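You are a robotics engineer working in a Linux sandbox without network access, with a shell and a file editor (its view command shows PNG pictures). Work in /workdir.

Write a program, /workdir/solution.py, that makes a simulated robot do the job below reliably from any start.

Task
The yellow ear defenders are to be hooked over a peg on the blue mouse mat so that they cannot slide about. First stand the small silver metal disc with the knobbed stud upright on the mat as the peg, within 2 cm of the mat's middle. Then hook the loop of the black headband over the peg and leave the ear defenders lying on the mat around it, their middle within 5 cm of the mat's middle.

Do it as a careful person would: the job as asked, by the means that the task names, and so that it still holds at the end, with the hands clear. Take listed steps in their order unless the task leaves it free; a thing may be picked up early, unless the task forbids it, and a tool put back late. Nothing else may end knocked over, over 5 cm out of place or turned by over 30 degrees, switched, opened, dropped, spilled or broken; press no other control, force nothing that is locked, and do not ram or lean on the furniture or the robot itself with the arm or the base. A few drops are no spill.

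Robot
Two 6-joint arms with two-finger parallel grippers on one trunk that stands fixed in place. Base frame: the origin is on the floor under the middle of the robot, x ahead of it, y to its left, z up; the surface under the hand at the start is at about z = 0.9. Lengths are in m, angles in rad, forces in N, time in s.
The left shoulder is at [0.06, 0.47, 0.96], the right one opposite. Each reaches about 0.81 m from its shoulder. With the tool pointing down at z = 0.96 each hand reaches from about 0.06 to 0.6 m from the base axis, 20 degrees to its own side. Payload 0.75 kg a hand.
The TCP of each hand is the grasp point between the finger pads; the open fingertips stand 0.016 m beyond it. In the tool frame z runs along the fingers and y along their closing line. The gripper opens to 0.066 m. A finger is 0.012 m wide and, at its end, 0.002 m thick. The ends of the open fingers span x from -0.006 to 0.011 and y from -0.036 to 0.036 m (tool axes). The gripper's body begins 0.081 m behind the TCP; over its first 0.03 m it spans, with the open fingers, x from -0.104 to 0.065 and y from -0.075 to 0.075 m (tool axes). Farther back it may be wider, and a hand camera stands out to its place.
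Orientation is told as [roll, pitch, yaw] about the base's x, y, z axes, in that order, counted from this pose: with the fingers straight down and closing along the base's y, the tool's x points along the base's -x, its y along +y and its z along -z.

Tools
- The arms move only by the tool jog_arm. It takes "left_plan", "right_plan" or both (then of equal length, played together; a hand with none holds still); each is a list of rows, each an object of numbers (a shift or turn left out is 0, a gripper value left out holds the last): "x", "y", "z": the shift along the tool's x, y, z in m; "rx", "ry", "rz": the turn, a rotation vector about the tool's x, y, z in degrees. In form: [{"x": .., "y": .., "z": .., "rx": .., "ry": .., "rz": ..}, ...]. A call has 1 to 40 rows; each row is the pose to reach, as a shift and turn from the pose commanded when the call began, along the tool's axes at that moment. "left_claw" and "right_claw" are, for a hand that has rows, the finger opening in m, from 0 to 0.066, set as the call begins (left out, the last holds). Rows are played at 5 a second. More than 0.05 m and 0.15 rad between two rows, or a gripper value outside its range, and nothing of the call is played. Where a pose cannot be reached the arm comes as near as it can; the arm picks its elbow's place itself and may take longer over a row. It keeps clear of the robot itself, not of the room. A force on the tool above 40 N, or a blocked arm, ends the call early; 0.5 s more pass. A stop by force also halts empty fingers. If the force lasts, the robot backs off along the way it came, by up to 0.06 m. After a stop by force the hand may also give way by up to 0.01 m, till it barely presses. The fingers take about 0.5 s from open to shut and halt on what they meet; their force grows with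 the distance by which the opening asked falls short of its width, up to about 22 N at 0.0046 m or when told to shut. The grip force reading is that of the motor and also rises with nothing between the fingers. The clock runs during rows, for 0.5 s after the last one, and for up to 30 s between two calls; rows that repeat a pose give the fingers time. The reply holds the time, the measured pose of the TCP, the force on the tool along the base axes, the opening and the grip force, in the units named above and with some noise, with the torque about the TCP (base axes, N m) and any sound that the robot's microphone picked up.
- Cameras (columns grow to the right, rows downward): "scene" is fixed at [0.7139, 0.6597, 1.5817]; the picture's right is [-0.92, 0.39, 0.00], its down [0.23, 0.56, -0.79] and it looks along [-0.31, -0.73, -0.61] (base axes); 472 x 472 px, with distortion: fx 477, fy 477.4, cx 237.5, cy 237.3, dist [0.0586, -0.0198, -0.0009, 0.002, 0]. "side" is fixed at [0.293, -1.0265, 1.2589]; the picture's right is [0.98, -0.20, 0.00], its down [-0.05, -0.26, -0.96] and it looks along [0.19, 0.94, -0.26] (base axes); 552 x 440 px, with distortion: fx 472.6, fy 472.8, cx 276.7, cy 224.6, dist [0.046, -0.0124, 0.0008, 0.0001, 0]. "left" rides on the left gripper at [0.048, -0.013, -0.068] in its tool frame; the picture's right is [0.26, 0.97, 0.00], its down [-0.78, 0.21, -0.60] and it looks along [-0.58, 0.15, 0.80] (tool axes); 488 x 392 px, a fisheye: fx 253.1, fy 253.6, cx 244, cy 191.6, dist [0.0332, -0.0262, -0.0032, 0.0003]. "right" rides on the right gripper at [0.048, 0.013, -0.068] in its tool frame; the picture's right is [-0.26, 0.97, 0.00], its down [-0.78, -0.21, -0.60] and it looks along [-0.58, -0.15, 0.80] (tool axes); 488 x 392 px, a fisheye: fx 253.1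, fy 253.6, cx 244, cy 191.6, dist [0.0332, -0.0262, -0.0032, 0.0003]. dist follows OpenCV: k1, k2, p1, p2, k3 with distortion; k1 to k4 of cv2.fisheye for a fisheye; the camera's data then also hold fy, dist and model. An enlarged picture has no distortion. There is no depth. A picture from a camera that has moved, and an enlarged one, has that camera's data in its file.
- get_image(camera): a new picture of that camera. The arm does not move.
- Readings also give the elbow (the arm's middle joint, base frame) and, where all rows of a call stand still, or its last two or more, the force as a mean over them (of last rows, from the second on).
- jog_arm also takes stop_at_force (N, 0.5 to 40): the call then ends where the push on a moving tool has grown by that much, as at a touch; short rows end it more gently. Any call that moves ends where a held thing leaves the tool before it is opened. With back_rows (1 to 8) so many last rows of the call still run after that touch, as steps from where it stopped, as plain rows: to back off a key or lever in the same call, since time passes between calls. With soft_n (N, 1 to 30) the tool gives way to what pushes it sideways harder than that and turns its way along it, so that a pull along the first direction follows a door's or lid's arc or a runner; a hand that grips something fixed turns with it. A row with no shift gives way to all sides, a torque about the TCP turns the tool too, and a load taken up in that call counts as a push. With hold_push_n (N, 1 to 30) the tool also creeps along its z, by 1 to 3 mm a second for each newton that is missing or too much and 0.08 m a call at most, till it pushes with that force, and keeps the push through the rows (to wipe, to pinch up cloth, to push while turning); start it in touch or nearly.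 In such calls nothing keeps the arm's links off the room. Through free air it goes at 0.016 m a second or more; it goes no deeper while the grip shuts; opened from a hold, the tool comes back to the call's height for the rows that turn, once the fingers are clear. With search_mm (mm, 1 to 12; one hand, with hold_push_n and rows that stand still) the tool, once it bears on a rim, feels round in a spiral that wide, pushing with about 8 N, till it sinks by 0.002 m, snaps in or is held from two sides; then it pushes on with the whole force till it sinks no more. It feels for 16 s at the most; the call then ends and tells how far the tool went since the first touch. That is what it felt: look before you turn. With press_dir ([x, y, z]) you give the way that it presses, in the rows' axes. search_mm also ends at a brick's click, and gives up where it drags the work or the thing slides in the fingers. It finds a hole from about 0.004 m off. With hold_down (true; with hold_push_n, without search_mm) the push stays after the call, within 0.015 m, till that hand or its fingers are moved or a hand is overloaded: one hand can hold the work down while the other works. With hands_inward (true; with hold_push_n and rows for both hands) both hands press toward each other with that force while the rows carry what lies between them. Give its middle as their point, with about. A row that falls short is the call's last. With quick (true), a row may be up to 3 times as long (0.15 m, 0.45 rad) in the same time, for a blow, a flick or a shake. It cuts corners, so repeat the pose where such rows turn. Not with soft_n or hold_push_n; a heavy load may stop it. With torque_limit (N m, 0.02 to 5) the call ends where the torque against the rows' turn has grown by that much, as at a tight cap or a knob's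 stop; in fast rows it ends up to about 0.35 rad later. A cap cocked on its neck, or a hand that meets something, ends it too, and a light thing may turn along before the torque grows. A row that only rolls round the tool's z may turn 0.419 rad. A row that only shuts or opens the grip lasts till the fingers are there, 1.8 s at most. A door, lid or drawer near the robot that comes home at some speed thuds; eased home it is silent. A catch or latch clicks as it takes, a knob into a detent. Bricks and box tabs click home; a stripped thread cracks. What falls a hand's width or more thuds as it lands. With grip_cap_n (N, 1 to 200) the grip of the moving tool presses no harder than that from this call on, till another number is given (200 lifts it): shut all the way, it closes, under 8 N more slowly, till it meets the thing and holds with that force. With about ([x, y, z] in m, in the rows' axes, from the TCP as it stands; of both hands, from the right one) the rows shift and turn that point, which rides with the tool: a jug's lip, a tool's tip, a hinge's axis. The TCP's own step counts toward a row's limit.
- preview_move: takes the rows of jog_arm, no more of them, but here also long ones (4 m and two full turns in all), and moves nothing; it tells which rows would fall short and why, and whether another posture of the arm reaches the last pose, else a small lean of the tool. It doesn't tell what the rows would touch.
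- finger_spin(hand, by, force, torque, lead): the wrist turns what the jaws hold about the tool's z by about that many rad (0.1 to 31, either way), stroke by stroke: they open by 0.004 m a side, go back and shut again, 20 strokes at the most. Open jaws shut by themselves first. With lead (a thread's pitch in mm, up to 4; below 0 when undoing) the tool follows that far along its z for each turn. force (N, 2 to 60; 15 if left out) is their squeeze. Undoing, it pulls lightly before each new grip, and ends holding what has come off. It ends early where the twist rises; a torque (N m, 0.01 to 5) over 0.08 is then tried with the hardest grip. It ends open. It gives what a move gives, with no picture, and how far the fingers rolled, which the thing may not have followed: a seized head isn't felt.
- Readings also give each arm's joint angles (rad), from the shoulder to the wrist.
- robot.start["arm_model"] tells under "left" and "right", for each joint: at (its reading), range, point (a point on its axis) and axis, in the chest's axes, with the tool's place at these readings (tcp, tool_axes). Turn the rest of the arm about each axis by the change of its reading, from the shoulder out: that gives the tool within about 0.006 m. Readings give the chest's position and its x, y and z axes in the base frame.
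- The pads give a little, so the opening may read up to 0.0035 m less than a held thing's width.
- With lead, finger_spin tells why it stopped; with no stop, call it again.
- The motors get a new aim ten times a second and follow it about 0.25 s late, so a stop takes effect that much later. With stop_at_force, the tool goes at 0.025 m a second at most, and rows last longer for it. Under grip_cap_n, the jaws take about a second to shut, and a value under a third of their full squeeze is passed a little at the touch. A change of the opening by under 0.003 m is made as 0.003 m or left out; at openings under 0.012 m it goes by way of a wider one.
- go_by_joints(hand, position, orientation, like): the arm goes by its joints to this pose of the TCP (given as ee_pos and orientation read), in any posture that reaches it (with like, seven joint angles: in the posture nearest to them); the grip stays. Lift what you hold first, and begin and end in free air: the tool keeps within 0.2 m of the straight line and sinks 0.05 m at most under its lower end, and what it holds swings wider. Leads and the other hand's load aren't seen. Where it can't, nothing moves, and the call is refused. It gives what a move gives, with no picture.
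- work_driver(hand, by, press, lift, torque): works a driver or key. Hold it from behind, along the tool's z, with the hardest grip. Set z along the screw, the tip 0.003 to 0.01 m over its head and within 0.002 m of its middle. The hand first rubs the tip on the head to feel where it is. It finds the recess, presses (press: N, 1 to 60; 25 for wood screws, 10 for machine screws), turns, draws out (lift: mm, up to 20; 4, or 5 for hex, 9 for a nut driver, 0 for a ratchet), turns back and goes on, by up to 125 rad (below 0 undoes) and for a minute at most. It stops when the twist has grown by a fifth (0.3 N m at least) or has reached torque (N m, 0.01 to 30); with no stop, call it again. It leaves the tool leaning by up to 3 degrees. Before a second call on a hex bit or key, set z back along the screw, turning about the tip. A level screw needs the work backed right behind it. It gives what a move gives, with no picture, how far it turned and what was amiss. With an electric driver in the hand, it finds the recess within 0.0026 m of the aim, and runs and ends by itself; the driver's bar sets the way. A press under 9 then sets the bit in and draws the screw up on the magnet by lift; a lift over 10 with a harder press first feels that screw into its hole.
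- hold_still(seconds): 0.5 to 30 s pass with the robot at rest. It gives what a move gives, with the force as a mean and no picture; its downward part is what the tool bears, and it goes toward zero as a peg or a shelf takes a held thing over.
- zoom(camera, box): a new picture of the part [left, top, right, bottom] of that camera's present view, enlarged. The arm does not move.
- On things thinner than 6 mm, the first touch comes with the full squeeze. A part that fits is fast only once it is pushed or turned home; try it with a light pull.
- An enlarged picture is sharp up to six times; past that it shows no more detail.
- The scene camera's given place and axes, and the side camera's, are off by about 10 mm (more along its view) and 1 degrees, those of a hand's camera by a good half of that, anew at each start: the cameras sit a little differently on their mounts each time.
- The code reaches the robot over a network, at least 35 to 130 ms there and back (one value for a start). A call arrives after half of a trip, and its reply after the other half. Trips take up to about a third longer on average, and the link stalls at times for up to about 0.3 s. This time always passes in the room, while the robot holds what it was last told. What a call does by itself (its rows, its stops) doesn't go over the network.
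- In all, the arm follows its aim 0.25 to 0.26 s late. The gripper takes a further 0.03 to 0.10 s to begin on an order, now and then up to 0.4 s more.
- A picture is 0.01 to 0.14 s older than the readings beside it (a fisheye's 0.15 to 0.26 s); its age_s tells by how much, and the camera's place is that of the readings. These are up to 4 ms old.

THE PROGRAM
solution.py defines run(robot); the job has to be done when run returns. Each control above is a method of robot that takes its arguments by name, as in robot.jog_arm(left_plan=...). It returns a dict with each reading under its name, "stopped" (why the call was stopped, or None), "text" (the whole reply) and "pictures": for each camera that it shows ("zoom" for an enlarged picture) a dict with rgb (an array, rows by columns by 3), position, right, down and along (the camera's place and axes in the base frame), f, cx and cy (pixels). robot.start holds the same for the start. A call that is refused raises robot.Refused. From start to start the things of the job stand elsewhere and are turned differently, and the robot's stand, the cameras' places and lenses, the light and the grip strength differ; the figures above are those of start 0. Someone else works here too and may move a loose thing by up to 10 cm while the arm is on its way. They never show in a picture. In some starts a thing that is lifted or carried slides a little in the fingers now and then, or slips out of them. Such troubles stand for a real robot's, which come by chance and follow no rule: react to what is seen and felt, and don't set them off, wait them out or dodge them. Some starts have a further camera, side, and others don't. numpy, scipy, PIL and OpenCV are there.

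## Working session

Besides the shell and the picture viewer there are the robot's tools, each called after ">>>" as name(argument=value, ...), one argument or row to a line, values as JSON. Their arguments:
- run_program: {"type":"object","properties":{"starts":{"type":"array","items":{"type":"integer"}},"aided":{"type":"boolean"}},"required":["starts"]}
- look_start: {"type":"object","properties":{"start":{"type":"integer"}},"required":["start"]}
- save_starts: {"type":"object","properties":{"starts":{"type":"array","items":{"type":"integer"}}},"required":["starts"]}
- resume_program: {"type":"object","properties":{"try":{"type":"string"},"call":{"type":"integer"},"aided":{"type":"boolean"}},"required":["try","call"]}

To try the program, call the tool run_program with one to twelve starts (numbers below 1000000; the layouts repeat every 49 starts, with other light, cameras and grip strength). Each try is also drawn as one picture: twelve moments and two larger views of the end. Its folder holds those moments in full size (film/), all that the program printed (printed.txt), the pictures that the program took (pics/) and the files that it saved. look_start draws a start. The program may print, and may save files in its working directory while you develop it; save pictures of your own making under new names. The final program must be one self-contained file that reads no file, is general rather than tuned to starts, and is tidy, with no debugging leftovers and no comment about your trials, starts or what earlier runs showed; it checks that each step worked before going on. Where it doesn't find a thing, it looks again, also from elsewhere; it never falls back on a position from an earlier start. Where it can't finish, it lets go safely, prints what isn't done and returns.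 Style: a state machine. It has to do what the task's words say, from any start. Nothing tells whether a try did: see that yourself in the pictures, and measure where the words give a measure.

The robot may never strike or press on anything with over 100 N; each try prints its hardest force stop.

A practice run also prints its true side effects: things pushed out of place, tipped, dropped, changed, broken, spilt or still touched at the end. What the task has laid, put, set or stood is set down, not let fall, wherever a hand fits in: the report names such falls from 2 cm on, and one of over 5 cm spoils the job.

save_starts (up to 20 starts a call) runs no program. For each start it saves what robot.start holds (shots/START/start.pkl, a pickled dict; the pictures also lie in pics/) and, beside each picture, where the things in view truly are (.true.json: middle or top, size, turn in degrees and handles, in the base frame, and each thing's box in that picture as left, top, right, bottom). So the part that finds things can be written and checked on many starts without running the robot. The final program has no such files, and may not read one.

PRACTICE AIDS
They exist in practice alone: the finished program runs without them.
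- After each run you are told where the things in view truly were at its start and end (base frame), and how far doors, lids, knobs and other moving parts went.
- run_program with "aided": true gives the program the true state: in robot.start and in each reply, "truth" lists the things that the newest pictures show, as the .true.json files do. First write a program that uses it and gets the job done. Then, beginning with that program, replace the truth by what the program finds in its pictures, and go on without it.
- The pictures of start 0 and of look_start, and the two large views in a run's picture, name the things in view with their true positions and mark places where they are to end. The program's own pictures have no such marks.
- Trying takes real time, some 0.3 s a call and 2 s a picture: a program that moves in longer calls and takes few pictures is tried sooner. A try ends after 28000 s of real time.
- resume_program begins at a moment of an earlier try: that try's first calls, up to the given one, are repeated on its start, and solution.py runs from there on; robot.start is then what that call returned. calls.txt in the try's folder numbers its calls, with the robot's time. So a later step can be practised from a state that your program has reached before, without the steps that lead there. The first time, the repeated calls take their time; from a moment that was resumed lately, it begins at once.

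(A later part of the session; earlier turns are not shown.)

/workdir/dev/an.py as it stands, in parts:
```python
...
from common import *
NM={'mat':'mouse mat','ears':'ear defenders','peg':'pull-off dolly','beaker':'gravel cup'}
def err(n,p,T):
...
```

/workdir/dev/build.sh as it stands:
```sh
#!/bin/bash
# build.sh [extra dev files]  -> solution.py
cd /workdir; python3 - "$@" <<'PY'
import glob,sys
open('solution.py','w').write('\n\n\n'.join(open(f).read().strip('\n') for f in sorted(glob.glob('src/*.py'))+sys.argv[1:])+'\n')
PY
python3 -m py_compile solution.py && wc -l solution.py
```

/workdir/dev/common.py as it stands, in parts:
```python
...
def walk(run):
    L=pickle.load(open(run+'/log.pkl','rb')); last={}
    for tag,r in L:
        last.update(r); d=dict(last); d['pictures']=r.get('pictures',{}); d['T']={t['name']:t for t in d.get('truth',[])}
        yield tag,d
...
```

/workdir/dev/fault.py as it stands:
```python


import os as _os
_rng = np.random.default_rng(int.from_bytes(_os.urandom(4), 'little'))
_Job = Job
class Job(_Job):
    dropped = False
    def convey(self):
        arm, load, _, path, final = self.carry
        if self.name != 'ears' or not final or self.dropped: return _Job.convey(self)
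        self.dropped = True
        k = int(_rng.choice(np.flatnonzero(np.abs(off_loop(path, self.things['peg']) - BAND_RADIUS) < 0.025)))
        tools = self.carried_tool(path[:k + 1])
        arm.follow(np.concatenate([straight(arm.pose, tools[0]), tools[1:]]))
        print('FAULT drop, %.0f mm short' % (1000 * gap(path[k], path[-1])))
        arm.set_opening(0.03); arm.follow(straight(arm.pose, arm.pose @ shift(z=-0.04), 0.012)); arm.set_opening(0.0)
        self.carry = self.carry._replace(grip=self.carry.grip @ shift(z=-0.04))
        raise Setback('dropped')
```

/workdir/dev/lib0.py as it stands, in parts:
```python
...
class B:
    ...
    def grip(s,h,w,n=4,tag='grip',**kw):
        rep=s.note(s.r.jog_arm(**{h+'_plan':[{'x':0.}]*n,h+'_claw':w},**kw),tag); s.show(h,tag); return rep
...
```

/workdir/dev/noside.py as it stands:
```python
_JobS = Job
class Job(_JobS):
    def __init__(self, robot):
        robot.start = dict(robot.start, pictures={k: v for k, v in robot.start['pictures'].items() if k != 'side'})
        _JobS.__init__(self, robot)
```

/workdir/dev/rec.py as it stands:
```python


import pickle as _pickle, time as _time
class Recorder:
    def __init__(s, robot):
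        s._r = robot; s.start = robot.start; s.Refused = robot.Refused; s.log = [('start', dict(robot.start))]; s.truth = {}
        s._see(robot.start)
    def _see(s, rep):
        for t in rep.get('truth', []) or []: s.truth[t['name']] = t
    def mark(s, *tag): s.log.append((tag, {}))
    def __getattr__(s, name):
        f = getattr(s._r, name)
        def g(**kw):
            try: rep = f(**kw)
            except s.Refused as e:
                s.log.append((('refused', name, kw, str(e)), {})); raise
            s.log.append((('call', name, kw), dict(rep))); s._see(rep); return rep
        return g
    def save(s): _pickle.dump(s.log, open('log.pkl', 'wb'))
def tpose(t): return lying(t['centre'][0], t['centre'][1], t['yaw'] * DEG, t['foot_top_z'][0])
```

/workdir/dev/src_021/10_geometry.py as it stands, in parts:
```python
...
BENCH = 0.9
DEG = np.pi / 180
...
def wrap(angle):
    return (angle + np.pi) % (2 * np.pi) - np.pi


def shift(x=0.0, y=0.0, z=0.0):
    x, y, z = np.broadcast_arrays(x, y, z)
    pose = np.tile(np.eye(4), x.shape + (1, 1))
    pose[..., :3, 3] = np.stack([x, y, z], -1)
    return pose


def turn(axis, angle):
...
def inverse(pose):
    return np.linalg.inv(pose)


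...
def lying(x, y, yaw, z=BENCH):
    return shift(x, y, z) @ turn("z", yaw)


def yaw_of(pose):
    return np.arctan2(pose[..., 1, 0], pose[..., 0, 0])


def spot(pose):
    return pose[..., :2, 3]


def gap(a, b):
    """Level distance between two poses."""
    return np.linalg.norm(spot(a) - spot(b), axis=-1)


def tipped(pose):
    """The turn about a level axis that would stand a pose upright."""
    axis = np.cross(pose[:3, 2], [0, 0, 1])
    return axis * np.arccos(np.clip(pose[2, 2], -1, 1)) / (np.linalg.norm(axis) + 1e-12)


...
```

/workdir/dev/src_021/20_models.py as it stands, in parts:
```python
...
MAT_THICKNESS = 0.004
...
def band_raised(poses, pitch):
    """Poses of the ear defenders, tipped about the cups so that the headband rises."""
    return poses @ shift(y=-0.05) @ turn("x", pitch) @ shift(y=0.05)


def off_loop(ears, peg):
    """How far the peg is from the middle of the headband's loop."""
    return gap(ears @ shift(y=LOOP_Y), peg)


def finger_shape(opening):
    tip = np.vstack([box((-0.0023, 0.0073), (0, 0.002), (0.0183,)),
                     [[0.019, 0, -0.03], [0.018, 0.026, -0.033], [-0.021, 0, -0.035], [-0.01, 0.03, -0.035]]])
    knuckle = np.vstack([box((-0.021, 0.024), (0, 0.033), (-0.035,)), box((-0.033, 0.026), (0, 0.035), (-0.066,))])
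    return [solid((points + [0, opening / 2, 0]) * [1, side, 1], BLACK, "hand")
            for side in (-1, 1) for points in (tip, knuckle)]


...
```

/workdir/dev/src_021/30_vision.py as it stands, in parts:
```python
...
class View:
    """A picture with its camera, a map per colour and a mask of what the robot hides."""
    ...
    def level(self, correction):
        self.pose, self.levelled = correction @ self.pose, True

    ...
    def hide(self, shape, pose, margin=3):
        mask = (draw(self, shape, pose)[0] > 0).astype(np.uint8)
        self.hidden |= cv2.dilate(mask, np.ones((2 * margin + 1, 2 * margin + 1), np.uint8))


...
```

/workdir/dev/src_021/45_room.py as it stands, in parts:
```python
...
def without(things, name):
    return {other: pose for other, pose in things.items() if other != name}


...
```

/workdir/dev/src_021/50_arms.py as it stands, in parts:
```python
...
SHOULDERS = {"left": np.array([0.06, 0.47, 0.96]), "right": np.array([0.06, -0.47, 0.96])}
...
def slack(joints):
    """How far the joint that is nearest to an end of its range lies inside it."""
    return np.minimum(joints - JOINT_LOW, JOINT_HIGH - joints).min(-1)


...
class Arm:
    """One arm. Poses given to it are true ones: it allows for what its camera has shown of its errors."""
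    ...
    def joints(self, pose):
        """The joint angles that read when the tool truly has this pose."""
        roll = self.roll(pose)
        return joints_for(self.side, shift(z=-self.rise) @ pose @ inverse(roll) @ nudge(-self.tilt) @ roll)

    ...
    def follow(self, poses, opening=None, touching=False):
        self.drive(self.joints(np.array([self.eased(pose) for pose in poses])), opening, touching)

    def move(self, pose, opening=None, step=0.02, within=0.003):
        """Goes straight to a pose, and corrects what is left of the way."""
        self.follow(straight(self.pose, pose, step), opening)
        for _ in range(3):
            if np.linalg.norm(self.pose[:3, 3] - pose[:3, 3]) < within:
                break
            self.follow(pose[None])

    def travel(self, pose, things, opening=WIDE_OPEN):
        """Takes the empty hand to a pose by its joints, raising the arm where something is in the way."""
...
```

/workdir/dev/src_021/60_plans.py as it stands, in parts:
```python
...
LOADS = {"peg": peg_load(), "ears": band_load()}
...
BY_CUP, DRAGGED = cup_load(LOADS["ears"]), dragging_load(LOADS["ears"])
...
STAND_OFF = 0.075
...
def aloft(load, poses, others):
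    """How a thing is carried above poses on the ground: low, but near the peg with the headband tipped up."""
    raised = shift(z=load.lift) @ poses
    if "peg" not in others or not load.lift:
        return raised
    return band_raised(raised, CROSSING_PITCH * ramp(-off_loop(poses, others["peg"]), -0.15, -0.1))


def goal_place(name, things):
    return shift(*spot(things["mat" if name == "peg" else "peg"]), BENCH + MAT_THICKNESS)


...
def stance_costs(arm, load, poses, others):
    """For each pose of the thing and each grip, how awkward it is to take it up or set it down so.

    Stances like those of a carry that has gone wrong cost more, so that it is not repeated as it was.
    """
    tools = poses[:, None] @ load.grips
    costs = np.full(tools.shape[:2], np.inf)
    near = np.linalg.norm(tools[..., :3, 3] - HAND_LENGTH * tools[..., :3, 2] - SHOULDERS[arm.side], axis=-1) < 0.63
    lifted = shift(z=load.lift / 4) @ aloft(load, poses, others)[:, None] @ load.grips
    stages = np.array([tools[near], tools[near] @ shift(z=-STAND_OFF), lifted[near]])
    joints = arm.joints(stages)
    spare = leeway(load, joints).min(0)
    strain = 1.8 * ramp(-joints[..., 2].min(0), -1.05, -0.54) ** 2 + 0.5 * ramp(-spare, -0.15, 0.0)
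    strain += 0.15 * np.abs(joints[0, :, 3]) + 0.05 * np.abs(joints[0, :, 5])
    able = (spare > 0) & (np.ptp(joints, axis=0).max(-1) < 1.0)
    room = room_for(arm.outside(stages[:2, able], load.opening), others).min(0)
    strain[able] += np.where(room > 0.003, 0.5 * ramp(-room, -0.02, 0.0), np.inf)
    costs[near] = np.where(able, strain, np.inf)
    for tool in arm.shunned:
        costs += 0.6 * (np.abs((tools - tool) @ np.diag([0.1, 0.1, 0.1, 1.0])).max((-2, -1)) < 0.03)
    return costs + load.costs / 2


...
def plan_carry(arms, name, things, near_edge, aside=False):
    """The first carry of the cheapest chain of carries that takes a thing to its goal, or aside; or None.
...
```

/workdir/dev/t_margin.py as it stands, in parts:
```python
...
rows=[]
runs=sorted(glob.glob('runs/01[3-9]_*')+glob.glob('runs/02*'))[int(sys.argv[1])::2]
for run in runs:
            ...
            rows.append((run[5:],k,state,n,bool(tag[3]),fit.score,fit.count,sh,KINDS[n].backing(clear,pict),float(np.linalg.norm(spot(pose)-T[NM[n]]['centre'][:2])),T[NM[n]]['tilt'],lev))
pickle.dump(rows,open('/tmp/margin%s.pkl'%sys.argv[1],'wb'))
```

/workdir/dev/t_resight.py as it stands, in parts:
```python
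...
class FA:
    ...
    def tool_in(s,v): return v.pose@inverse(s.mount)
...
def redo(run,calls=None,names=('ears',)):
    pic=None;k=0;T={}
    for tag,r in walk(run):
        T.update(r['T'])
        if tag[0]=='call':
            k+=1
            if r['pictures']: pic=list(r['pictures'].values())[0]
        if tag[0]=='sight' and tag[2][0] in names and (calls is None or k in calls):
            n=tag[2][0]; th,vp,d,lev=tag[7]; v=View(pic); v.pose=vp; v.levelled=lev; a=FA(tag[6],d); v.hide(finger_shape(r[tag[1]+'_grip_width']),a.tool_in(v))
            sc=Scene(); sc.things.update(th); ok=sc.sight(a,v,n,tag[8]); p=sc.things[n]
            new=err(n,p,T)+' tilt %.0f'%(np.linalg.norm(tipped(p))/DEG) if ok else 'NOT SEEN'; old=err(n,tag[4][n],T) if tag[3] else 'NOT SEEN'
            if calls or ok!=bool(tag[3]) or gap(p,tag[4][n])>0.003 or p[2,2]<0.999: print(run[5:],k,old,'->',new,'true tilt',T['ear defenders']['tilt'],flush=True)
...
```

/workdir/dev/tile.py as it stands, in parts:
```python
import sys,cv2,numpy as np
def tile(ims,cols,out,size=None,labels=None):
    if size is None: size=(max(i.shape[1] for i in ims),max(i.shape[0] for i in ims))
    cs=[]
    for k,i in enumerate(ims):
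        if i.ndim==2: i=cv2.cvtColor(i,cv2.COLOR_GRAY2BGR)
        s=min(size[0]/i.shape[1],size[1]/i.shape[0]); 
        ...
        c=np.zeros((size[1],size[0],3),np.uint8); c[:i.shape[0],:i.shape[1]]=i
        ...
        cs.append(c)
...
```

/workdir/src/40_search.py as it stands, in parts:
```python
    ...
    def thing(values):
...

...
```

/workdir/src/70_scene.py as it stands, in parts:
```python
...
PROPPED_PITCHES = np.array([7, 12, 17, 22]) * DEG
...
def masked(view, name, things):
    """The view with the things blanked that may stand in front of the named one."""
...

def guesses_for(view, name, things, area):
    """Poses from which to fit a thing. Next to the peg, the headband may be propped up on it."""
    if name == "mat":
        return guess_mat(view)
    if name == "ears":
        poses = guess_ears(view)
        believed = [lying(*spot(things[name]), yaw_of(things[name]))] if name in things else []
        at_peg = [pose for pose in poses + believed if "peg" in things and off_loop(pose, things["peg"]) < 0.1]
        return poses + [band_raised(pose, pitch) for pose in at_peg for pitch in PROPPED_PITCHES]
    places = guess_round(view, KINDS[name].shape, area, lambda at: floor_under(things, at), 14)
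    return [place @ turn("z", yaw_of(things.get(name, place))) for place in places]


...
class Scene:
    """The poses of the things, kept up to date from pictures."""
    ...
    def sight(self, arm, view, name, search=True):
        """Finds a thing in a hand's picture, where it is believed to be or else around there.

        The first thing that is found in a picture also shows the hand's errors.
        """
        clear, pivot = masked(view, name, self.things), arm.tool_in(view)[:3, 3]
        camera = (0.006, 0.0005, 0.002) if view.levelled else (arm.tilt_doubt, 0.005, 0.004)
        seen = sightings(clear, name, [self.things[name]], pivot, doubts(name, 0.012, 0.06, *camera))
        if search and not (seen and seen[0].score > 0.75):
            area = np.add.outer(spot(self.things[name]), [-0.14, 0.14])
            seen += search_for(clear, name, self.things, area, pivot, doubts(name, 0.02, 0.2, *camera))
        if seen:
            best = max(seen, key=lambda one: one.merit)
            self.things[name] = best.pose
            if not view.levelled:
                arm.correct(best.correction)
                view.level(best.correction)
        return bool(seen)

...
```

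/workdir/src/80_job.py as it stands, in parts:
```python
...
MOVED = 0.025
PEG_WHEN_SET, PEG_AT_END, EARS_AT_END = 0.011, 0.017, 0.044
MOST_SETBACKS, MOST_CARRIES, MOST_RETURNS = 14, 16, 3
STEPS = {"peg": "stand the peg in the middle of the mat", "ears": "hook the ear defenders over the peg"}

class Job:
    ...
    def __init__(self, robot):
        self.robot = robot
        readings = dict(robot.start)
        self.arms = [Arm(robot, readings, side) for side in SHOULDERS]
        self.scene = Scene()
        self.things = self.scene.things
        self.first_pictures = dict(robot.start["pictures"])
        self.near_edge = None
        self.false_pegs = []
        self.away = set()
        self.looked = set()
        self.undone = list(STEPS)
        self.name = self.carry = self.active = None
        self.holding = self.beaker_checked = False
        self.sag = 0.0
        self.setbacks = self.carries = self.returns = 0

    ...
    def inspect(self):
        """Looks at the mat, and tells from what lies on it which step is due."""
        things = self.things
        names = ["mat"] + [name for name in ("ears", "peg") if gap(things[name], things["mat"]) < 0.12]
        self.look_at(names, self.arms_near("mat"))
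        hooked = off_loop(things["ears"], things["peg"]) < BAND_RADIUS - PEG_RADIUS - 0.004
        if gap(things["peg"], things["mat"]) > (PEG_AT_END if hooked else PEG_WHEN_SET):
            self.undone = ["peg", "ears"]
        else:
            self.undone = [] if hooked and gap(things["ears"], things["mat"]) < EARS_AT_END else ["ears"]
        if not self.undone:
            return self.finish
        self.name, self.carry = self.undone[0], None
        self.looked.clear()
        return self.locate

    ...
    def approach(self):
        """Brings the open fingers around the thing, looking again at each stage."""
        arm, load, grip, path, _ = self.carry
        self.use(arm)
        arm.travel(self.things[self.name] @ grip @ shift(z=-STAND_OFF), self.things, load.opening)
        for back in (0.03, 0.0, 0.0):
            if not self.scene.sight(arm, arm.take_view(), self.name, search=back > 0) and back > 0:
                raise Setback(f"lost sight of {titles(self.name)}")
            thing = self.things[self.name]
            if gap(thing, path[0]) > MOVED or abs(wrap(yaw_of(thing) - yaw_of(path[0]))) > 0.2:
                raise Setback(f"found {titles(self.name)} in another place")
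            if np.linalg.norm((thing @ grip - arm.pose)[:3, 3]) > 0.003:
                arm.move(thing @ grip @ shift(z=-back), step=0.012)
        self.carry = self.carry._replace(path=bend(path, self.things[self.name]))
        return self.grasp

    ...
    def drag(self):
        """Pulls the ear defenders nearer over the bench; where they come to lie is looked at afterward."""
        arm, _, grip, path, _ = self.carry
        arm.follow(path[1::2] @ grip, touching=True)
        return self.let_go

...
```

View /workdir/runs/022_start83/film.png

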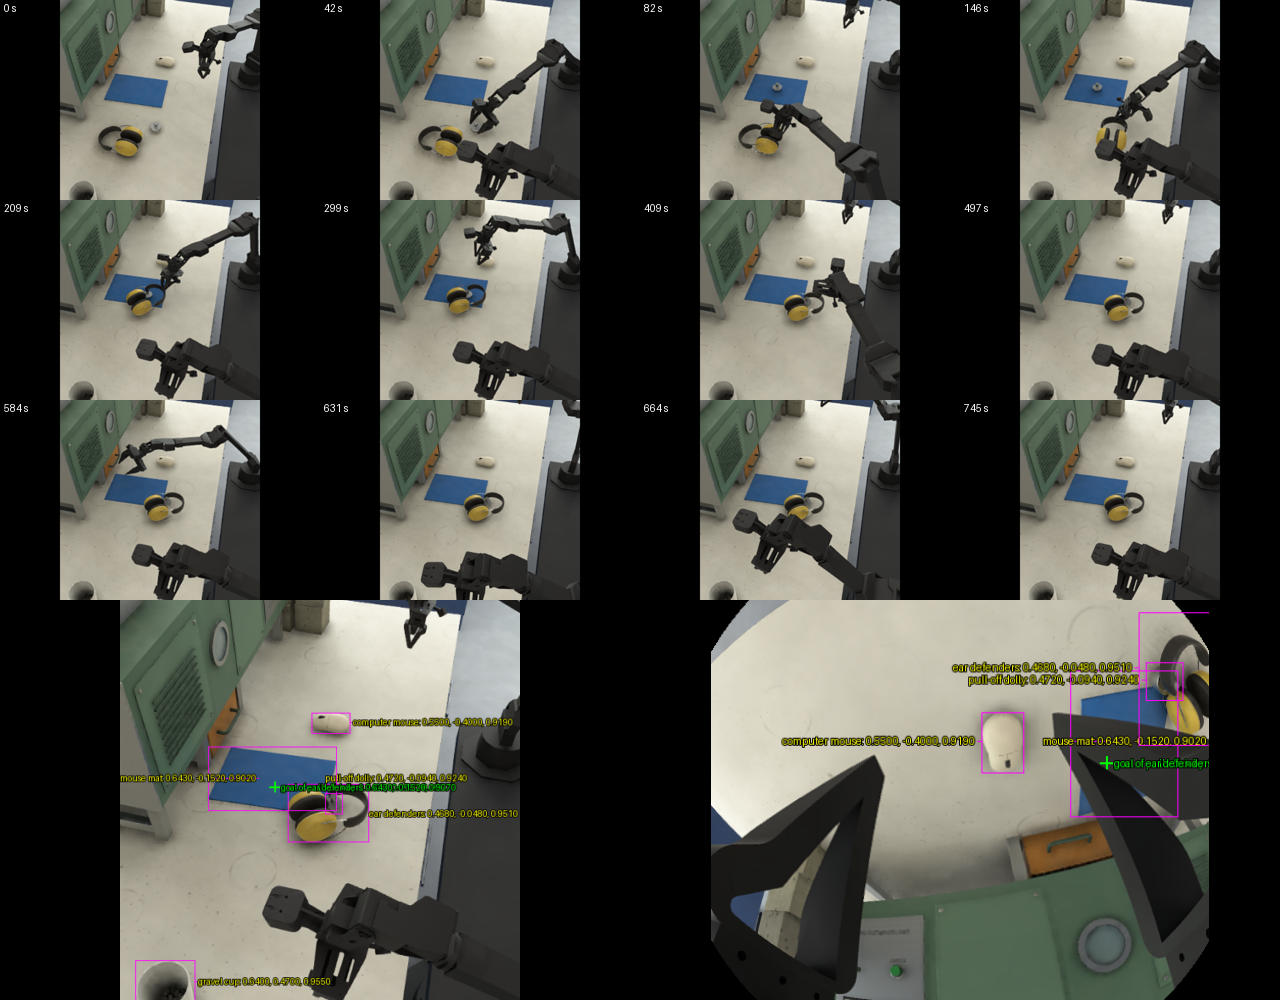

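```bash
cd /workdir/dev && cat t_plan3.py | head -50; cat > t_why.py <<'E'
import os; os.chdir('/workdir')
from common import *
from an import err,NM
run=sys.argv[1]; want=list(map(int,sys.argv[2:])); k=0; T={}; cal={}
for tag,r in walk(run):
    T.update(r['T'])
    if tag[0]=='call': k+=1
    if tag[0]=='sight': cal[tag[1]]=(tag[9],tag[10])
    if tag[0]=='state' and tag[1]=='plan' and k in want:
        th=tag[3]; arms=[Arm(None,dict(r),h) for h in SHOULDERS]
        for a in arms: a.tilt,a.rise=cal.get(a.side,(np.zeros(3),0))
        t=T['ear defenders']; print(k,'true',t['centre'],t['yaw'],t['tilt'],'believed',spot(th['ears']),np.degrees(yaw_of(th['ears'])),np.linalg.norm(tipped(th['ears']))/DEG,'peg in ears frame',(inverse(th['ears'])@th['peg'])[:3,3]*1000)
        others=without(th,'ears')
        for a in arms:
            for nm,load in(('band',LOADS['ears']),('cup',BY_CUP)):
                for lab,start in(('as is',th['ears']),('flat',lying(*spot(th['ears']),yaw_of(th['ears']),0.904))):
                    c=stance_costs(a,load,start[None],others)[0]; c2=stance_costs(a,load,start[None],without(others,'peg'))[0]
                    sp=slack(a.joints(start@load.grips))
                    print('  ',a.side,nm,lab,'able',np.isfinite(c).sum(),'without peg',np.isfinite(c2).sum(),'best slack %.2f'%sp.max())
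E
OMP_NUM_THREADS=1 python3 t_why.py runs/022_start83 93 107;  OMP_NUM_THREADS=1 python3 t_why.py runs/021_start84 160 161 162
```

```text
from t_far import *
rng=np.random.default_rng(int(sys.argv[2])); rep=int(sys.argv[3])
for i in eval(sys.argv[1]):
  for k in range(rep):
    s,th=lay(i); arms=[Arm(None,s,h) for h in SHOULDERS]
    edge=min(th['peg'][0,3]-0.025,apply(th['mat'],MAT[0].points)[:,0].min(),apply(th['ears'],LOADS['ears'].feet)[:,0].min())
    for a in arms: a.tilt=rng.normal(0,0.04,3)
    for name in ('peg','ears')[:2*(k>0)]:
        for _ in range(100):
            an=rng.uniform(0,7); r=rng.uniform(0.06,0.1); p=shift(r*np.cos(an),r*np.sin(an))@th[name]@turn('z',rng.normal(0,0.1)); P=apply(p,LOADS[name].outside)
            if clearance(P*[1,1,0]+[0,0,.91],without(th,name))>-0.005 and P[:,0].max()<0.84 and P[:,0].min()>edge-0.03: th[name]=p; break
    out='%2d'%i; t0=time.time(); n=0
    for name in('peg','ears'):
      out+=' || %.2f %.2f %4.0f'%(*spot(th[name]),yaw_of(th[name])/DEG)
      for _ in range(5):
        c=plan_carry(arms,name,th,edge); n+=1
        if c is None: out+=' | FAIL'; break
        d=desc(c,th).split(); out+=' | '+{0.062:'CUP ',0.04:'DRAG '}.get(c.load.opening,'')+d[0]+' '+[w for w in d if w[:2]=='el'][0]+(' phi%.0f'%np.degrees(np.arctan2(c.grip[0,3],c.grip[1,3]-0.037)) if name=='ears' else ''); th[name]=c.path[-1]
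        if c.final: break
      else: out+=' LOOP'
      if name=='peg': th['peg']=goal_place('peg',th)
    print(out,'%.1fs'%((time.time()-t0)/n),flush=True)
93 true [0.641, -0.062, 0.958] 158.0 22 believed [ 0.65 -0.08] 160.59629914894236 21.99999999994127 peg in ears frame [-22.46  57.1  -39.95]
   left band as is able 0 without peg 0 best slack -0.41
   left band flat able 0 without peg 0 best slack -0.41
   left cup as is able 0 without peg 0 best slack -0.41
   left cup flat able 0 without peg 0 best slack -0.41
   right band as is able 0 without peg 1 best slack 0.16
   right band flat able 0 without peg 45 best slack 0.47
   right cup as is able 0 without peg 0 best slack -0.41
   right cup flat able 0 without peg 0 best slack -0.41
107 true [0.642, -0.079, 0.959] 148.0 20 believed [ 0.65 -0.08] 150.4764242339046 16.999999999941867 peg in ears frame [-32.41  52.94 -29.32]
   left band as is able 0 without peg 0 best slack -0.41
   left band flat able 0 without peg 0 best slack -0.41
   left cup as is able 0 without peg 0 best slack -0.41
   left cup flat able 0 without peg 0 best slack -0.41
   right band as is able 0 without peg 2 best slack 0.34
   right band flat able 0 without peg 62 best slack 0.52
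   right cup as is able 0 without peg 0 best slack -0.41
   right cup flat able 0 without peg 0 best slack -0.41
160 true [0.645, -0.096, 0.958] 160.0 20 believed [ 0.65 -0.11] 159.245244628831 16.999999999941867 peg in ears frame [-37.08  67.1  -33.12]
   left band as is able 0 without peg 0 best slack -0.41
   left band flat able 0 without peg 0 best slack -0.41
   left cup as is able 0 without peg 0 best slack -0.41
   left cup flat able 0 without peg 0 best slack -0.41
   right band as is able 0 without peg 5 best slack 0.40
   right band flat able 0 without peg 48 best slack 0.50
   right cup as is able 0 without peg 0 best slack -0.41
   right cup flat able 0 without peg 0 best slack -0.41
```

```bash
cd /workdir && cp -r src dev/src_022 && python3 - <<'E'
def sub(f,a,b):
    s=open(f).read(); assert s.count(a)==1,(f,a,s.count(a)); open(f,'w').write(s.replace(a,b))
sub('src/70_scene.py','''def guesses_for(view, name, things, area):
    """Poses from which to fit a thing. Next to the peg, the headband may be propped up on it."""
''','''def at_peg(ears, things):
    """Whether the ear defenders are so near the peg that they may be propped up on it."""
    return "peg" in things and off_loop(ears, things["peg"]) < 0.1


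def guesses_for(view, name, things, area):
    """Poses from which to fit a thing."""
''')
sub('src/70_scene.py','''        at_peg = [pose for pose in poses + believed if "peg" in things and off_loop(pose, things["peg"]) < 0.1]
        return poses + [band_raised(pose, pitch) for pose in at_peg for pitch in PROPPED_PITCHES]
''','''        return poses + [band_raised(pose, pitch) for pose in poses + believed if at_peg(pose, things)
                        for pitch in PROPPED_PITCHES]
''')
sub('src/70_scene.py','''        The first thing that is found in a picture also shows the hand's errors.
        """
        clear, pivot = masked(view, name, self.things), arm.tool_in(view)[:3, 3]
        camera = (0.006, 0.0005, 0.002) if view.levelled else (arm.tilt_doubt, 0.005, 0.004)
''','''        The first thing that is found in a picture also shows the hand's errors, unless it may itself be tilted.
        """
        clear, pivot = masked(view, name, self.things), arm.tool_in(view)[:3, 3]
        camera = (0.006, 0.0005, 0.002) if view.levelled else (arm.tilt_doubt, 0.005, 0.004)
        may_tilt = name == "ears" and at_peg(self.things[name], self.things)
        if may_tilt:
            pivot, camera = self.things[name][:3, 3], (0.08, 0.0005, 0.005)
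''')
sub('src/70_scene.py','''            self.things[name] = best.pose
            if not view.levelled:
''','''            self.things[name] = inverse(best.correction) @ best.pose if may_tilt else best.pose
            if not (may_tilt or view.levelled):
''')
sub('src/60_plans.py','''def goal_place(name, things):''','''def taking_hold(poses, grips):
    """The tool's poses at grips. It comes to a thing that is propped up as it would to one that lies level."""
    tools = turn("z", yaw_of(poses)) @ grips
    tools[..., :3, 3] = (poses @ grips)[..., :3, 3]
    return tools


def goal_place(name, things):''')
sub('src/60_plans.py','''    tools = poses[:, None] @ load.grips
    costs = np.full''','''    tools = taking_hold(poses[:, None], load.grips)
    costs = np.full''')
sub('src/60_plans.py','''    lifted = shift(z=load.lift / 4) @ aloft(load, poses, others)[:, None] @ load.grips
''','''    level = lying(*spot(poses).T, yaw_of(poses), poses[:, 2, 3].clip(max=BENCH + MAT_THICKNESS))
    lifted = shift(z=load.lift / 4) @ aloft(load, level, others)[:, None] @ load.grips
''')
sub('src/80_job.py','''        arm.travel(self.things[self.name] @ grip @ shift(z=-STAND_OFF), self.things, load.opening)
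''','''        arm.travel(taking_hold(self.things[self.name], grip) @ shift(z=-STAND_OFF), self.things, load.opening)
''')
sub('src/80_job.py','''                arm.move(thing @ grip @ shift(z=-back), step=0.012)
''','''                arm.move(taking_hold(thing, grip) @ shift(z=-back), step=0.012)
''')
sub('src/80_job.py','''        arm.follow(path[1::2] @ grip, touching=True)
''','''        raised = shift(z=max(0.0, (self.things[self.name] @ grip - path[0] @ grip)[2, 3]))
        arm.follow(raised @ path[1::2] @ grip, touching=True)
''')
E
cd dev; cat > t_atpeg.py <<'E'
import os; os.chdir('/workdir')
from common import *
from an import err,NM
from t_resight import FA
runs=sorted(glob.glob('runs/01[3-9]_*')+glob.glob('runs/02*'))[int(sys.argv[1])::2]
rows=[]
for run in runs:
    if not os.path.exists(run+'/log.pkl'): continue
    pic=None;k=0;T={};state=None
    for tag,r in walk(run):
        T.update(r['T'])
        if tag[0]=='state': state=tag[1]
        if tag[0]=='call':
            k+=1
            if r['pictures']: pic=list(r['pictures'].values())[0]
        if tag[0]=='sight' and tag[2][0]=='ears' and len(tag)>8 and at_peg(tag[7][0]['ears'],tag[7][0]):
            th,vp,d,lev=tag[7]; v=View(pic); v.pose=vp; v.levelled=lev; a=FA(tag[6],d); v.hide(finger_shape(r[tag[1]+'_grip_width']),a.tool_in(v))
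            sc=Scene(); sc.things.update(th); ok=sc.sight(a,v,'ears',tag[8]); p=sc.things['ears']; t=T['ear defenders']; m=T['mouse mat']['centre']
            rel=lambda p: np.linalg.norm(spot(p)-spot(th['mat'])-np.subtract(t['centre'][:2],m[:2]))*1000
            rows.append((run[5:],k,state,bool(tag[3]),ok,t['tilt'],np.linalg.norm(tipped(p))/DEG,rel(tag[4]['ears']),rel(p),(p[2,3]-0.904)*1000,wrap(yaw_of(p)-t['yaw']*DEG)/DEG))
pickle.dump(rows,open('/tmp/margin%s.pkl'%sys.argv[1],'wb'))
E
export OMP_NUM_THREADS=1; (python3 t_atpeg.py 0 & python3 t_atpeg.py 1; wait); python3 - <<'E'
import pickle,numpy as np
np.set_printoptions(precision=1,suppress=True)
R=sorted(sum((pickle.load(open(f'/tmp/margin{i}.pkl','rb')) for i in (0,1)),[]))
Q=np.array([r[3:] for r in R if r[5]<1 and r[2]=='inspect'],float)
print(len(Q),'seen',Q[:,1].sum(),'tilt',np.percentile(Q[:,3],[50,90,100]),'rel old',np.percentile(Q[:,4],[50,90,100]),'new',np.percentile(Q[:,5],[50,90,100]),'z',np.percentile(Q[:,6],[0,50,100]))
for r in R:
    if r[5]>=1 or r[2]!='inspect' or r[6]>3 or r[8]>5: print(*r[:5],np.array(r[5:],float))
E
```

```text
59 seen 59.0 tilt [1.2 2.3 3.4] rel old [1.7 3.5 4.6] new [1.3 3.  6.3] z [-1.8  0.3  2.8]
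013_start8 161 locate True True [ 0.   0.7  1.4  3.2 -2.2 -2. ]
013_start8 163 approach True True [0.  0.3 1.2 1.7 0.8 0.3]
013_start8 165 approach True True [ 0.   0.2  2.7  2.9 -3.6  0.4]
013_start8 168 approach True True [ 0.   0.9  3.4  3.9 -4.4  0.6]
018_start64 92 inspect True True [9.  8.3 4.3 3.3 5.9 0.9]
018_start64 94 locate True True [ 9.   8.5 88.   4.5  4.6  0.9]
018_start67 54 inspect True True [ 5.   4.2  3.6  4.  -0.8  1. ]
018_start67 56 locate True True [ 5.   3.9  8.8  5.2 -0.9  1.2]
018_start67 60 approach True True [ 5.   2.4  4.3  2.  -0.4  0.2]
018_start67 62 approach True True [ 5.   0.5  2.6  2.1 -3.4  3. ]
019_start68 88 locate True True [ 0.   1.3  1.3  1.3 -2.4 -0.9]
019_start68 90 locate True True [ 0.   1.5  3.6  1.5 -1.9 -1. ]
019_start68 92 approach True True [ 0.   0.1  4.3  4.5  1.3 -1. ]
019_start68 94 approach True True [ 0.   1.6  4.7  4.4  0.5 -0.9]
019_start68 96 approach True True [0.  1.2 4.6 5.4 3.  0.4]
019_start69 89 locate True True [ 0.   2.7  1.2  2.2 -1.5  0.7]
019_start69 91 locate True True [ 0.   2.7  4.9  2.3 -1.5  0.6]
019_start69 93 approach True True [0.  1.1 1.  1.8 3.4 0.5]
019_start69 95 approach True True [0.  1.1 2.2 1.5 2.  0.6]
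019_start69 97 approach True True [ 0.   0.6  2.2  2.3 -0.8  0.6]
019_start70 88 locate True True [ 0.   1.9  1.8  1.4 -1.3 -2.6]
019_start70 90 locate True True [ 0.   2.   3.1  1.3 -1.2 -2.7]
019_start70 92 approach True True [ 0.   0.8  2.6  3.   2.3 -2.6]
019_start70 94 approach True True [ 0.   0.3  2.1  2.4 -0.1 -2.2]
019_start70 97 approach True True [ 0.   0.2  2.3  2.4 -0.3 -2.1]
019_start71 71 locate True True [ 0.   1.3  0.4  1.  -2.6  0.3]
019_start71 73 locate True True [ 0.   1.3  2.4  1.3 -3.3  0.2]
019_start71 75 approach True True [0.  0.7 1.7 2.7 6.4 0.5]
019_start71 77 approach True True [ 0.   0.4  1.6  1.9 -0.   0.3]
019_start71 80 approach True True [0.  2.2 2.5 1.1 0.8 0.8]
020_start64 71 inspect True True [ 2.   2.8  3.   2.8 -0.6  0.9]
020_start64 73 inspect True True [ 2.   1.2  3.3  2.4 -3.7  1.9]
020_start64 75 locate True True [ 2.   2.1  3.6  2.7 -2.   1.2]
020_start64 77 approach True True [ 2.   1.   1.1  0.6 -0.7  1. ]
020_start64 79 approach True True [ 2.   0.5  2.   2.4 -1.3  1. ]
020_start64 81 approach True True [ 2.   0.3  3.4  3.4 -3.   1.1]
020_start64 87 inspect True True [ 2.   1.6  1.4  1.8 -0.6  1.5]
020_start64 89 locate True True [ 2.   1.8  3.6  2.4 -4.   1.2]
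020_start64 91 approach True True [ 2.   0.4  2.   2.6 -0.8  1.5]
020_start64 93 approach True True [ 2.   0.4  4.8  5.  -1.8  1.5]
020_start64 95 approach True True [ 2.   0.4  6.4  6.4 -3.7  1.6]
020_start73 61 inspect True True [22.  24.1  8.5 14.6 21.8  0.5]
020_start73 63 inspect True True [22.  20.2  8.4 14.  18.  -0.5]
020_start73 65 inspect True True [22.  22.5 89.7 14.1 21.4 -0.4]
020_start73 95 locate True True [22.  21.1  5.3 10.4 16.2  0.1]
020_start73 97 approach True True [22.  21.1 94.1  9.9 20.3 -0.4]
020_start73 107 locate True True [22.  21.9  7.  14.  16.8 -0.3]
020_start73 109 approach True True [22.  21.6 94.1 10.5 19.8 -1. ]
020_start73 119 locate True True [22.  21.6 12.8 13.3 16.2 -0.6]
020_start73 121 approach True True [22.  22.4 93.3 12.3 21.4 -1.1]
020_start73 283 locate True True [22.  21.6 11.9 14.9 16.7 -0.9]
020_start73 285 approach True True [22.  22.8 89.9 14.6 21.2 -1.2]
020_start74 65 inspect False True [20.  20.5  3.2 12.7 17.1  1.4]
020_start74 67 inspect True True [20.  21.2 90.  13.8 17.9  0.5]
020_start74 71 locate True True [20.  19.6  7.1  9.2 16.7  1.2]
020_start74 74 locate True True [20.  21.5  9.6 19.2 23.9 -1. ]
020_start74 76 approach True True [20.  20.1 12.2 14.9 18.  -0.8]
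020_start74 78 approach True True [20.   6.9 12.8 12.8  4.4 -0.9]
020_start74 80 approach True True [20.   8.8 12.  11.4  4.3  0. ]
020_start76 82 inspect True True [ 8.   7.4  4.7  3.4  6.3 -0.7]
020_start76 84 locate True True [ 8.   7.7  7.1  3.5  6.4 -0.9]
020_start76 86 approach True True [ 8.   8.4  6.4  5.9  2.7 -0.3]
020_start76 88 approach True True [ 8.   7.9  5.3  5.2  6.7 -0.1]
020_start76 90 approach True True [8.  8.3 5.2 5.3 2.7 0.1]
020_start76 103 inspect True True [ 0.   1.3  3.2  5.1 -1.8 -0.9]
020_start78 74 inspect True True [10.   9.1  1.8  3.5  4.1 -1.4]
020_start78 76 locate True True [10.   9.6  3.8  4.7  5.4 -1.1]
020_start78 78 approach True True [10.   8.7  3.4  5.2  4.8 -2.2]
020_start78 80 approach True True [10.   8.1  5.5  5.7  2.2 -2.1]
020_start78 82 approach True True [10.   7.7  7.9  7.9  2.6 -0.8]
021_start74 54 inspect True True [19.  19.6 13.6 11.9 16.1  0.8]
021_start74 56 locate True True [19.  20.  19.1 13.3 15.8  0.5]
021_start74 58 approach True True [19.  21.3 11.4 10.2 13.9  2.7]
021_start74 60 approach True True [19.  21.9 10.4 10.2 16.2  3. ]
021_start74 62 approach True True [19.  21.7  9.7  9.6 14.9  2.8]
021_start82 53 inspect True True [ 8.   7.4  9.7  8.9  4.1 -4.4]
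021_start82 55 locate True True [ 8.   8.6  4.7  4.7  5.7 -4.7]
021_start82 57 approach True True [ 8.   7.6  5.1  5.3  5.3 -4.1]
021_start82 59 approach True True [ 8.   7.1  3.5  3.3  2.4 -4.3]
021_start82 61 approach True True [ 8.   7.4  2.1  2.1  2.2 -4.7]
021_start82 74 inspect True True [ 0.   1.2  4.6  6.3 -0.9 -4.7]
021_start83 115 inspect True True [10.   9.4  8.3  3.4  5.   3.4]
021_start83 117 inspect True True [10.   9.7  6.4  4.1  4.   3.1]
021_start83 119 inspect True True [10.  10.   7.7  3.9  5.4  2.2]
021_start84 158 inspect True True [20.  19.3  7.3 10.2 16.4 -1.4]
021_start84 160 locate True True [20.  19.7  4.9 12.4 15.8 -1. ]
021_start84 162 approach True True [20.  17.7  7.   8.4 13.  -1.1]
021_start84 165 approach True True [20.  17.5  9.   9.7 11.4 -0.8]
021_start84 167 approach True True [20.  17.1 10.6 10.6 11.4 -1. ]
021_start84 174 inspect True True [21.  18.  11.2 14.3 20.9 -0.7]
021_start84 176 inspect True True [21.  18.9  8.8 11.8 17.6 -0.7]
021_start84 178 inspect True True [21.  20.5 14.2 11.7 17.8 -1.3]
021_start84 203 inspect True True [21.  20.4 13.2 10.9 17.4 -0.7]
021_start84 205 inspect True True [21.  20.5 12.4 11.  15.2 -1. ]
021_start84 207 inspect True True [21.  21.3 12.9 11.9 17.7 -1.4]
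021_start84 215 inspect True True [21.  20.7 13.3 11.3 17.4 -0.3]
021_start84 217 inspect True True [21.  20.6 12.5 11.1 15.1 -1. ]
021_start84 219 inspect True True [21.  21.1 12.9 11.5 17.5 -1.4]
021_start84 322 inspect True True [21.  20.9 13.6 11.7 17.5 -0.2]
021_start84 324 inspect True True [21.  20.6 12.5 11.  15.  -1.1]
021_start84 326 inspect True True [21.  21.3 12.7 11.6 17.5 -1.4]
021_start85 85 inspect True True [8.  6.3 5.4 4.3 5.2 0.2]
021_start85 87 locate True True [8.  7.5 4.7 5.6 7.1 0.5]
021_start85 89 approach True True [ 8.   7.2  4.7  5.1  5.4 -0.1]
021_start85 91 approach True True [ 8.   6.9  5.8  5.7  2.5 -0.1]
021_start85 93 approach True True [8.  6.8 7.  6.9 2.7 0.3]
022_start83 91 inspect True True [22.  21.2 13.1 14.1 17.1  2. ]
022_start83 93 locate True True [22.  21.3 16.3 14.  16.7  2.1]
022_start83 95 approach True True [22.  22.8 18.8 20.5 13.7  2.6]
022_start83 97 approach True True [22.  22.3 19.2 19.6 15.5  2.2]
022_start83 99 approach True True [22.  21.9 19.5 19.4 14.7  2.3]
022_start83 105 inspect True True [20.  18.7  8.6 14.7 17.7  2.4]
022_start83 107 locate True True [20.  19.2  9.1 14.5 17.7  2.1]
022_start83 109 approach True True [20.  17.7 13.7 15.2 13.1  1.1]
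022_start83 111 approach True True [20.  17.5 16.4 17.1 10.2  1.2]
022_start83 113 approach True True [20.  17.3 18.6 18.8 11.2  0.9]
022_start83 134 locate True True [23.  19.3 19.6 21.9  6.   2.5]
022_start83 136 locate True True [23.  19.3 12.6 18.9  7.9  2.1]
022_start83 139 locate True True [23.  19.6 24.4 30.4 11.1 -0.9]
022_start83 142 approach True True [23.  17.7 20.8 22.8  8.5  2.5]
022_start83 144 approach True True [23.  17.  26.3 26.5 11.4  1.7]
022_start83 146 approach True True [23.  17.1 29.7 29.8 10.2  1.7]
022_start83 155 locate False True [21.  16.3 32.3 22.   4.7  1.1]
022_start83 157 locate True True [21.  15.3 17.7 18.7  4.8  0.8]
022_start83 160 locate True True [21.  14.6 21.1 25.8  7.3 -1.7]
022_start83 163 approach True True [21.  13.  22.  22.8  7.   0.5]
022_start83 165 approach True True [21.  12.8 26.4 27.6  5.4  0.1]
022_start83 167 approach True True [21.  12.4 30.2 30.5  5.3 -0.1]
022_start84 81 inspect False True [20.  19.9  8.7 11.1 14.2 -0.9]
022_start84 83 inspect True True [20.  20.  12.8 11.6 13.7 -0.5]
022_start84 85 locate True True [20.  20.3 15.8 11.7 15.4 -0.6]
022_start84 87 approach True True [20.  21.  24.1 22.9 18.6 -3.1]
022_start84 89 approach True True [20.  22.2 21.6 21.8 15.5 -3.2]
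022_start84 91 approach True True [20.  24.5 19.7 21.5 15.4 -4.6]
022_start84 106 inspect True True [ 0.   1.1  4.4  5.4 -1.5  0.8]
022_start86 75 inspect True True [19.  19.7 14.1 13.4 15.7 -2.6]
022_start86 77 locate True True [19.  20.3 16.7 12.4 15.6 -2.7]
022_start86 79 approach True True [19.  20.5 19.7 16.6 11.5 -4.6]
022_start86 81 approach True True [19.  22.1 16.6 16.6 15.7 -4.9]
022_start86 84 approach True True [19.  22.  14.9 14.8 14.6 -4.8]
022_start87 101 inspect True True [ 8.   5.4  3.5  0.7  2.8 -2.2]
022_start87 103 locate True True [ 8.   5.9  7.8  4.5  5.9 -2. ]
022_start87 105 approach True True [ 8.   8.6 10.6 12.3  2.9 -1.8]
022_start87 107 approach True True [ 8.   6.9 12.7 12.4  3.1 -1.1]
022_start87 109 approach True True [ 8.   7.1 14.1 14.3  1.2 -1.1]
022_start88 81 inspect True True [22.  19.8 14.8 10.7 16.8 -2.3]
022_start88 83 locate True True [22.  21.2 17.2 14.2 19.8 -1.6]
022_start88 85 approach True True [22.  22.2 20.2 20.5 14.3 -0.6]
022_start88 87 approach True True [22.  22.5 20.5 21.2 15.7 -0.3]
022_start88 89 approach True True [22.  22.5 20.8 21.3 15.8  0.4]
022_start98 67 inspect True True [ 8.   7.2  5.3  3.1  1.8 -1.4]
022_start98 69 locate True True [ 8.   7.5 10.4  4.2  4.  -2.2]
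022_start98 71 approach True True [ 8.   6.7 10.5 10.1  1.6 -3.8]
022_start98 73 approach True True [ 8.   7.2 10.9 11.2  2.7 -4.2]
022_start98 75 approach True True [ 8.   7.1 11.8 11.9  2.4 -4.7]
022_start98 87 inspect True True [ 0.   3.4  1.4  1.3 -0.5 -2.5]
```

```bash
cd /workdir && python3 - <<'E'
def sub(f,a,b):
    s=open(f).read(); assert s.count(a)==1,(f,a,s.count(a)); open(f,'w').write(s.replace(a,b))
sub('src/80_job.py','''        if gap(things["peg"], things["mat"]) > (PEG_AT_END if hooked else PEG_WHEN_SET):
            self.undone = ["peg", "ears"]
        else:
            self.undone = [] if hooked and gap(things["ears"], things["mat"]) < EARS_AT_END else ["ears"]
''','''        laid = gap(things["ears"], things["mat"]) < EARS_AT_END and np.linalg.norm(tipped(things["ears"])) < TILT_AT_END
        if gap(things["peg"], things["mat"]) > (PEG_AT_END if hooked else PEG_WHEN_SET):
            self.undone = ["peg", "ears"]
        else:
            self.undone = [] if hooked and laid else ["ears"]
''')
sub('src/80_job.py','''PEG_WHEN_SET, PEG_AT_END, EARS_AT_END = 0.011, 0.017, 0.044
''','''PEG_WHEN_SET, PEG_AT_END, EARS_AT_END = 0.011, 0.017, 0.044
TILT_AT_END = 6.5 * DEG
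''')
E
awk 'length>120' src/*.py; cd dev; cat >> t_why.py <<'E'
        c=plan_carry(arms,'ears',th,0.3); print('   plan',c and (c.arm.side,c.load.opening,c.final,np.degrees(np.arctan2(c.grip[0,3],c.grip[1,3]-0.037))))
E
export OMP_NUM_THREADS=1; python3 t_why.py runs/022_start83 93 107 | grep -v 'left\b.*able\|cup';  python3 t_why.py runs/021_start84 160 | grep -v 'left\b.*able\|cup'
```

```text
93 true [0.641, -0.062, 0.958] 158.0 22 believed [ 0.65 -0.08] 160.59629914894236 21.99999999994127 peg in ears frame [-22.46  57.1  -39.95]
   right band as is able 5 without peg 37 best slack 0.16
   right band flat able 0 without peg 45 best slack 0.47
   plan ('right', 0.032, True, np.float64(-17.334454139503855))
107 true [0.642, -0.079, 0.959] 148.0 20 believed [ 0.65 -0.08] 150.4764242339046 16.999999999941867 peg in ears frame [-32.41  52.94 -29.32]
   right band as is able 4 without peg 49 best slack 0.34
   right band flat able 0 without peg 62 best slack 0.52
   plan ('right', 0.032, True, np.float64(-17.334454139503855))
160 true [0.645, -0.096, 0.958] 160.0 20 believed [ 0.65 -0.11] 159.245244628831 16.999999999941867 peg in ears frame [-37.08  67.1  -33.12]
   right band as is able 4 without peg 41 best slack 0.40
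   right band flat able 0 without peg 48 best slack 0.50
   plan ('right', 0.032, True, np.float64(5.55184596178845))
```

```bash
cd /workdir && dev/build.sh dev/noside.py dev/fault.py dev/rec.py dev/log.py
```

```text
1709 solution.py
```

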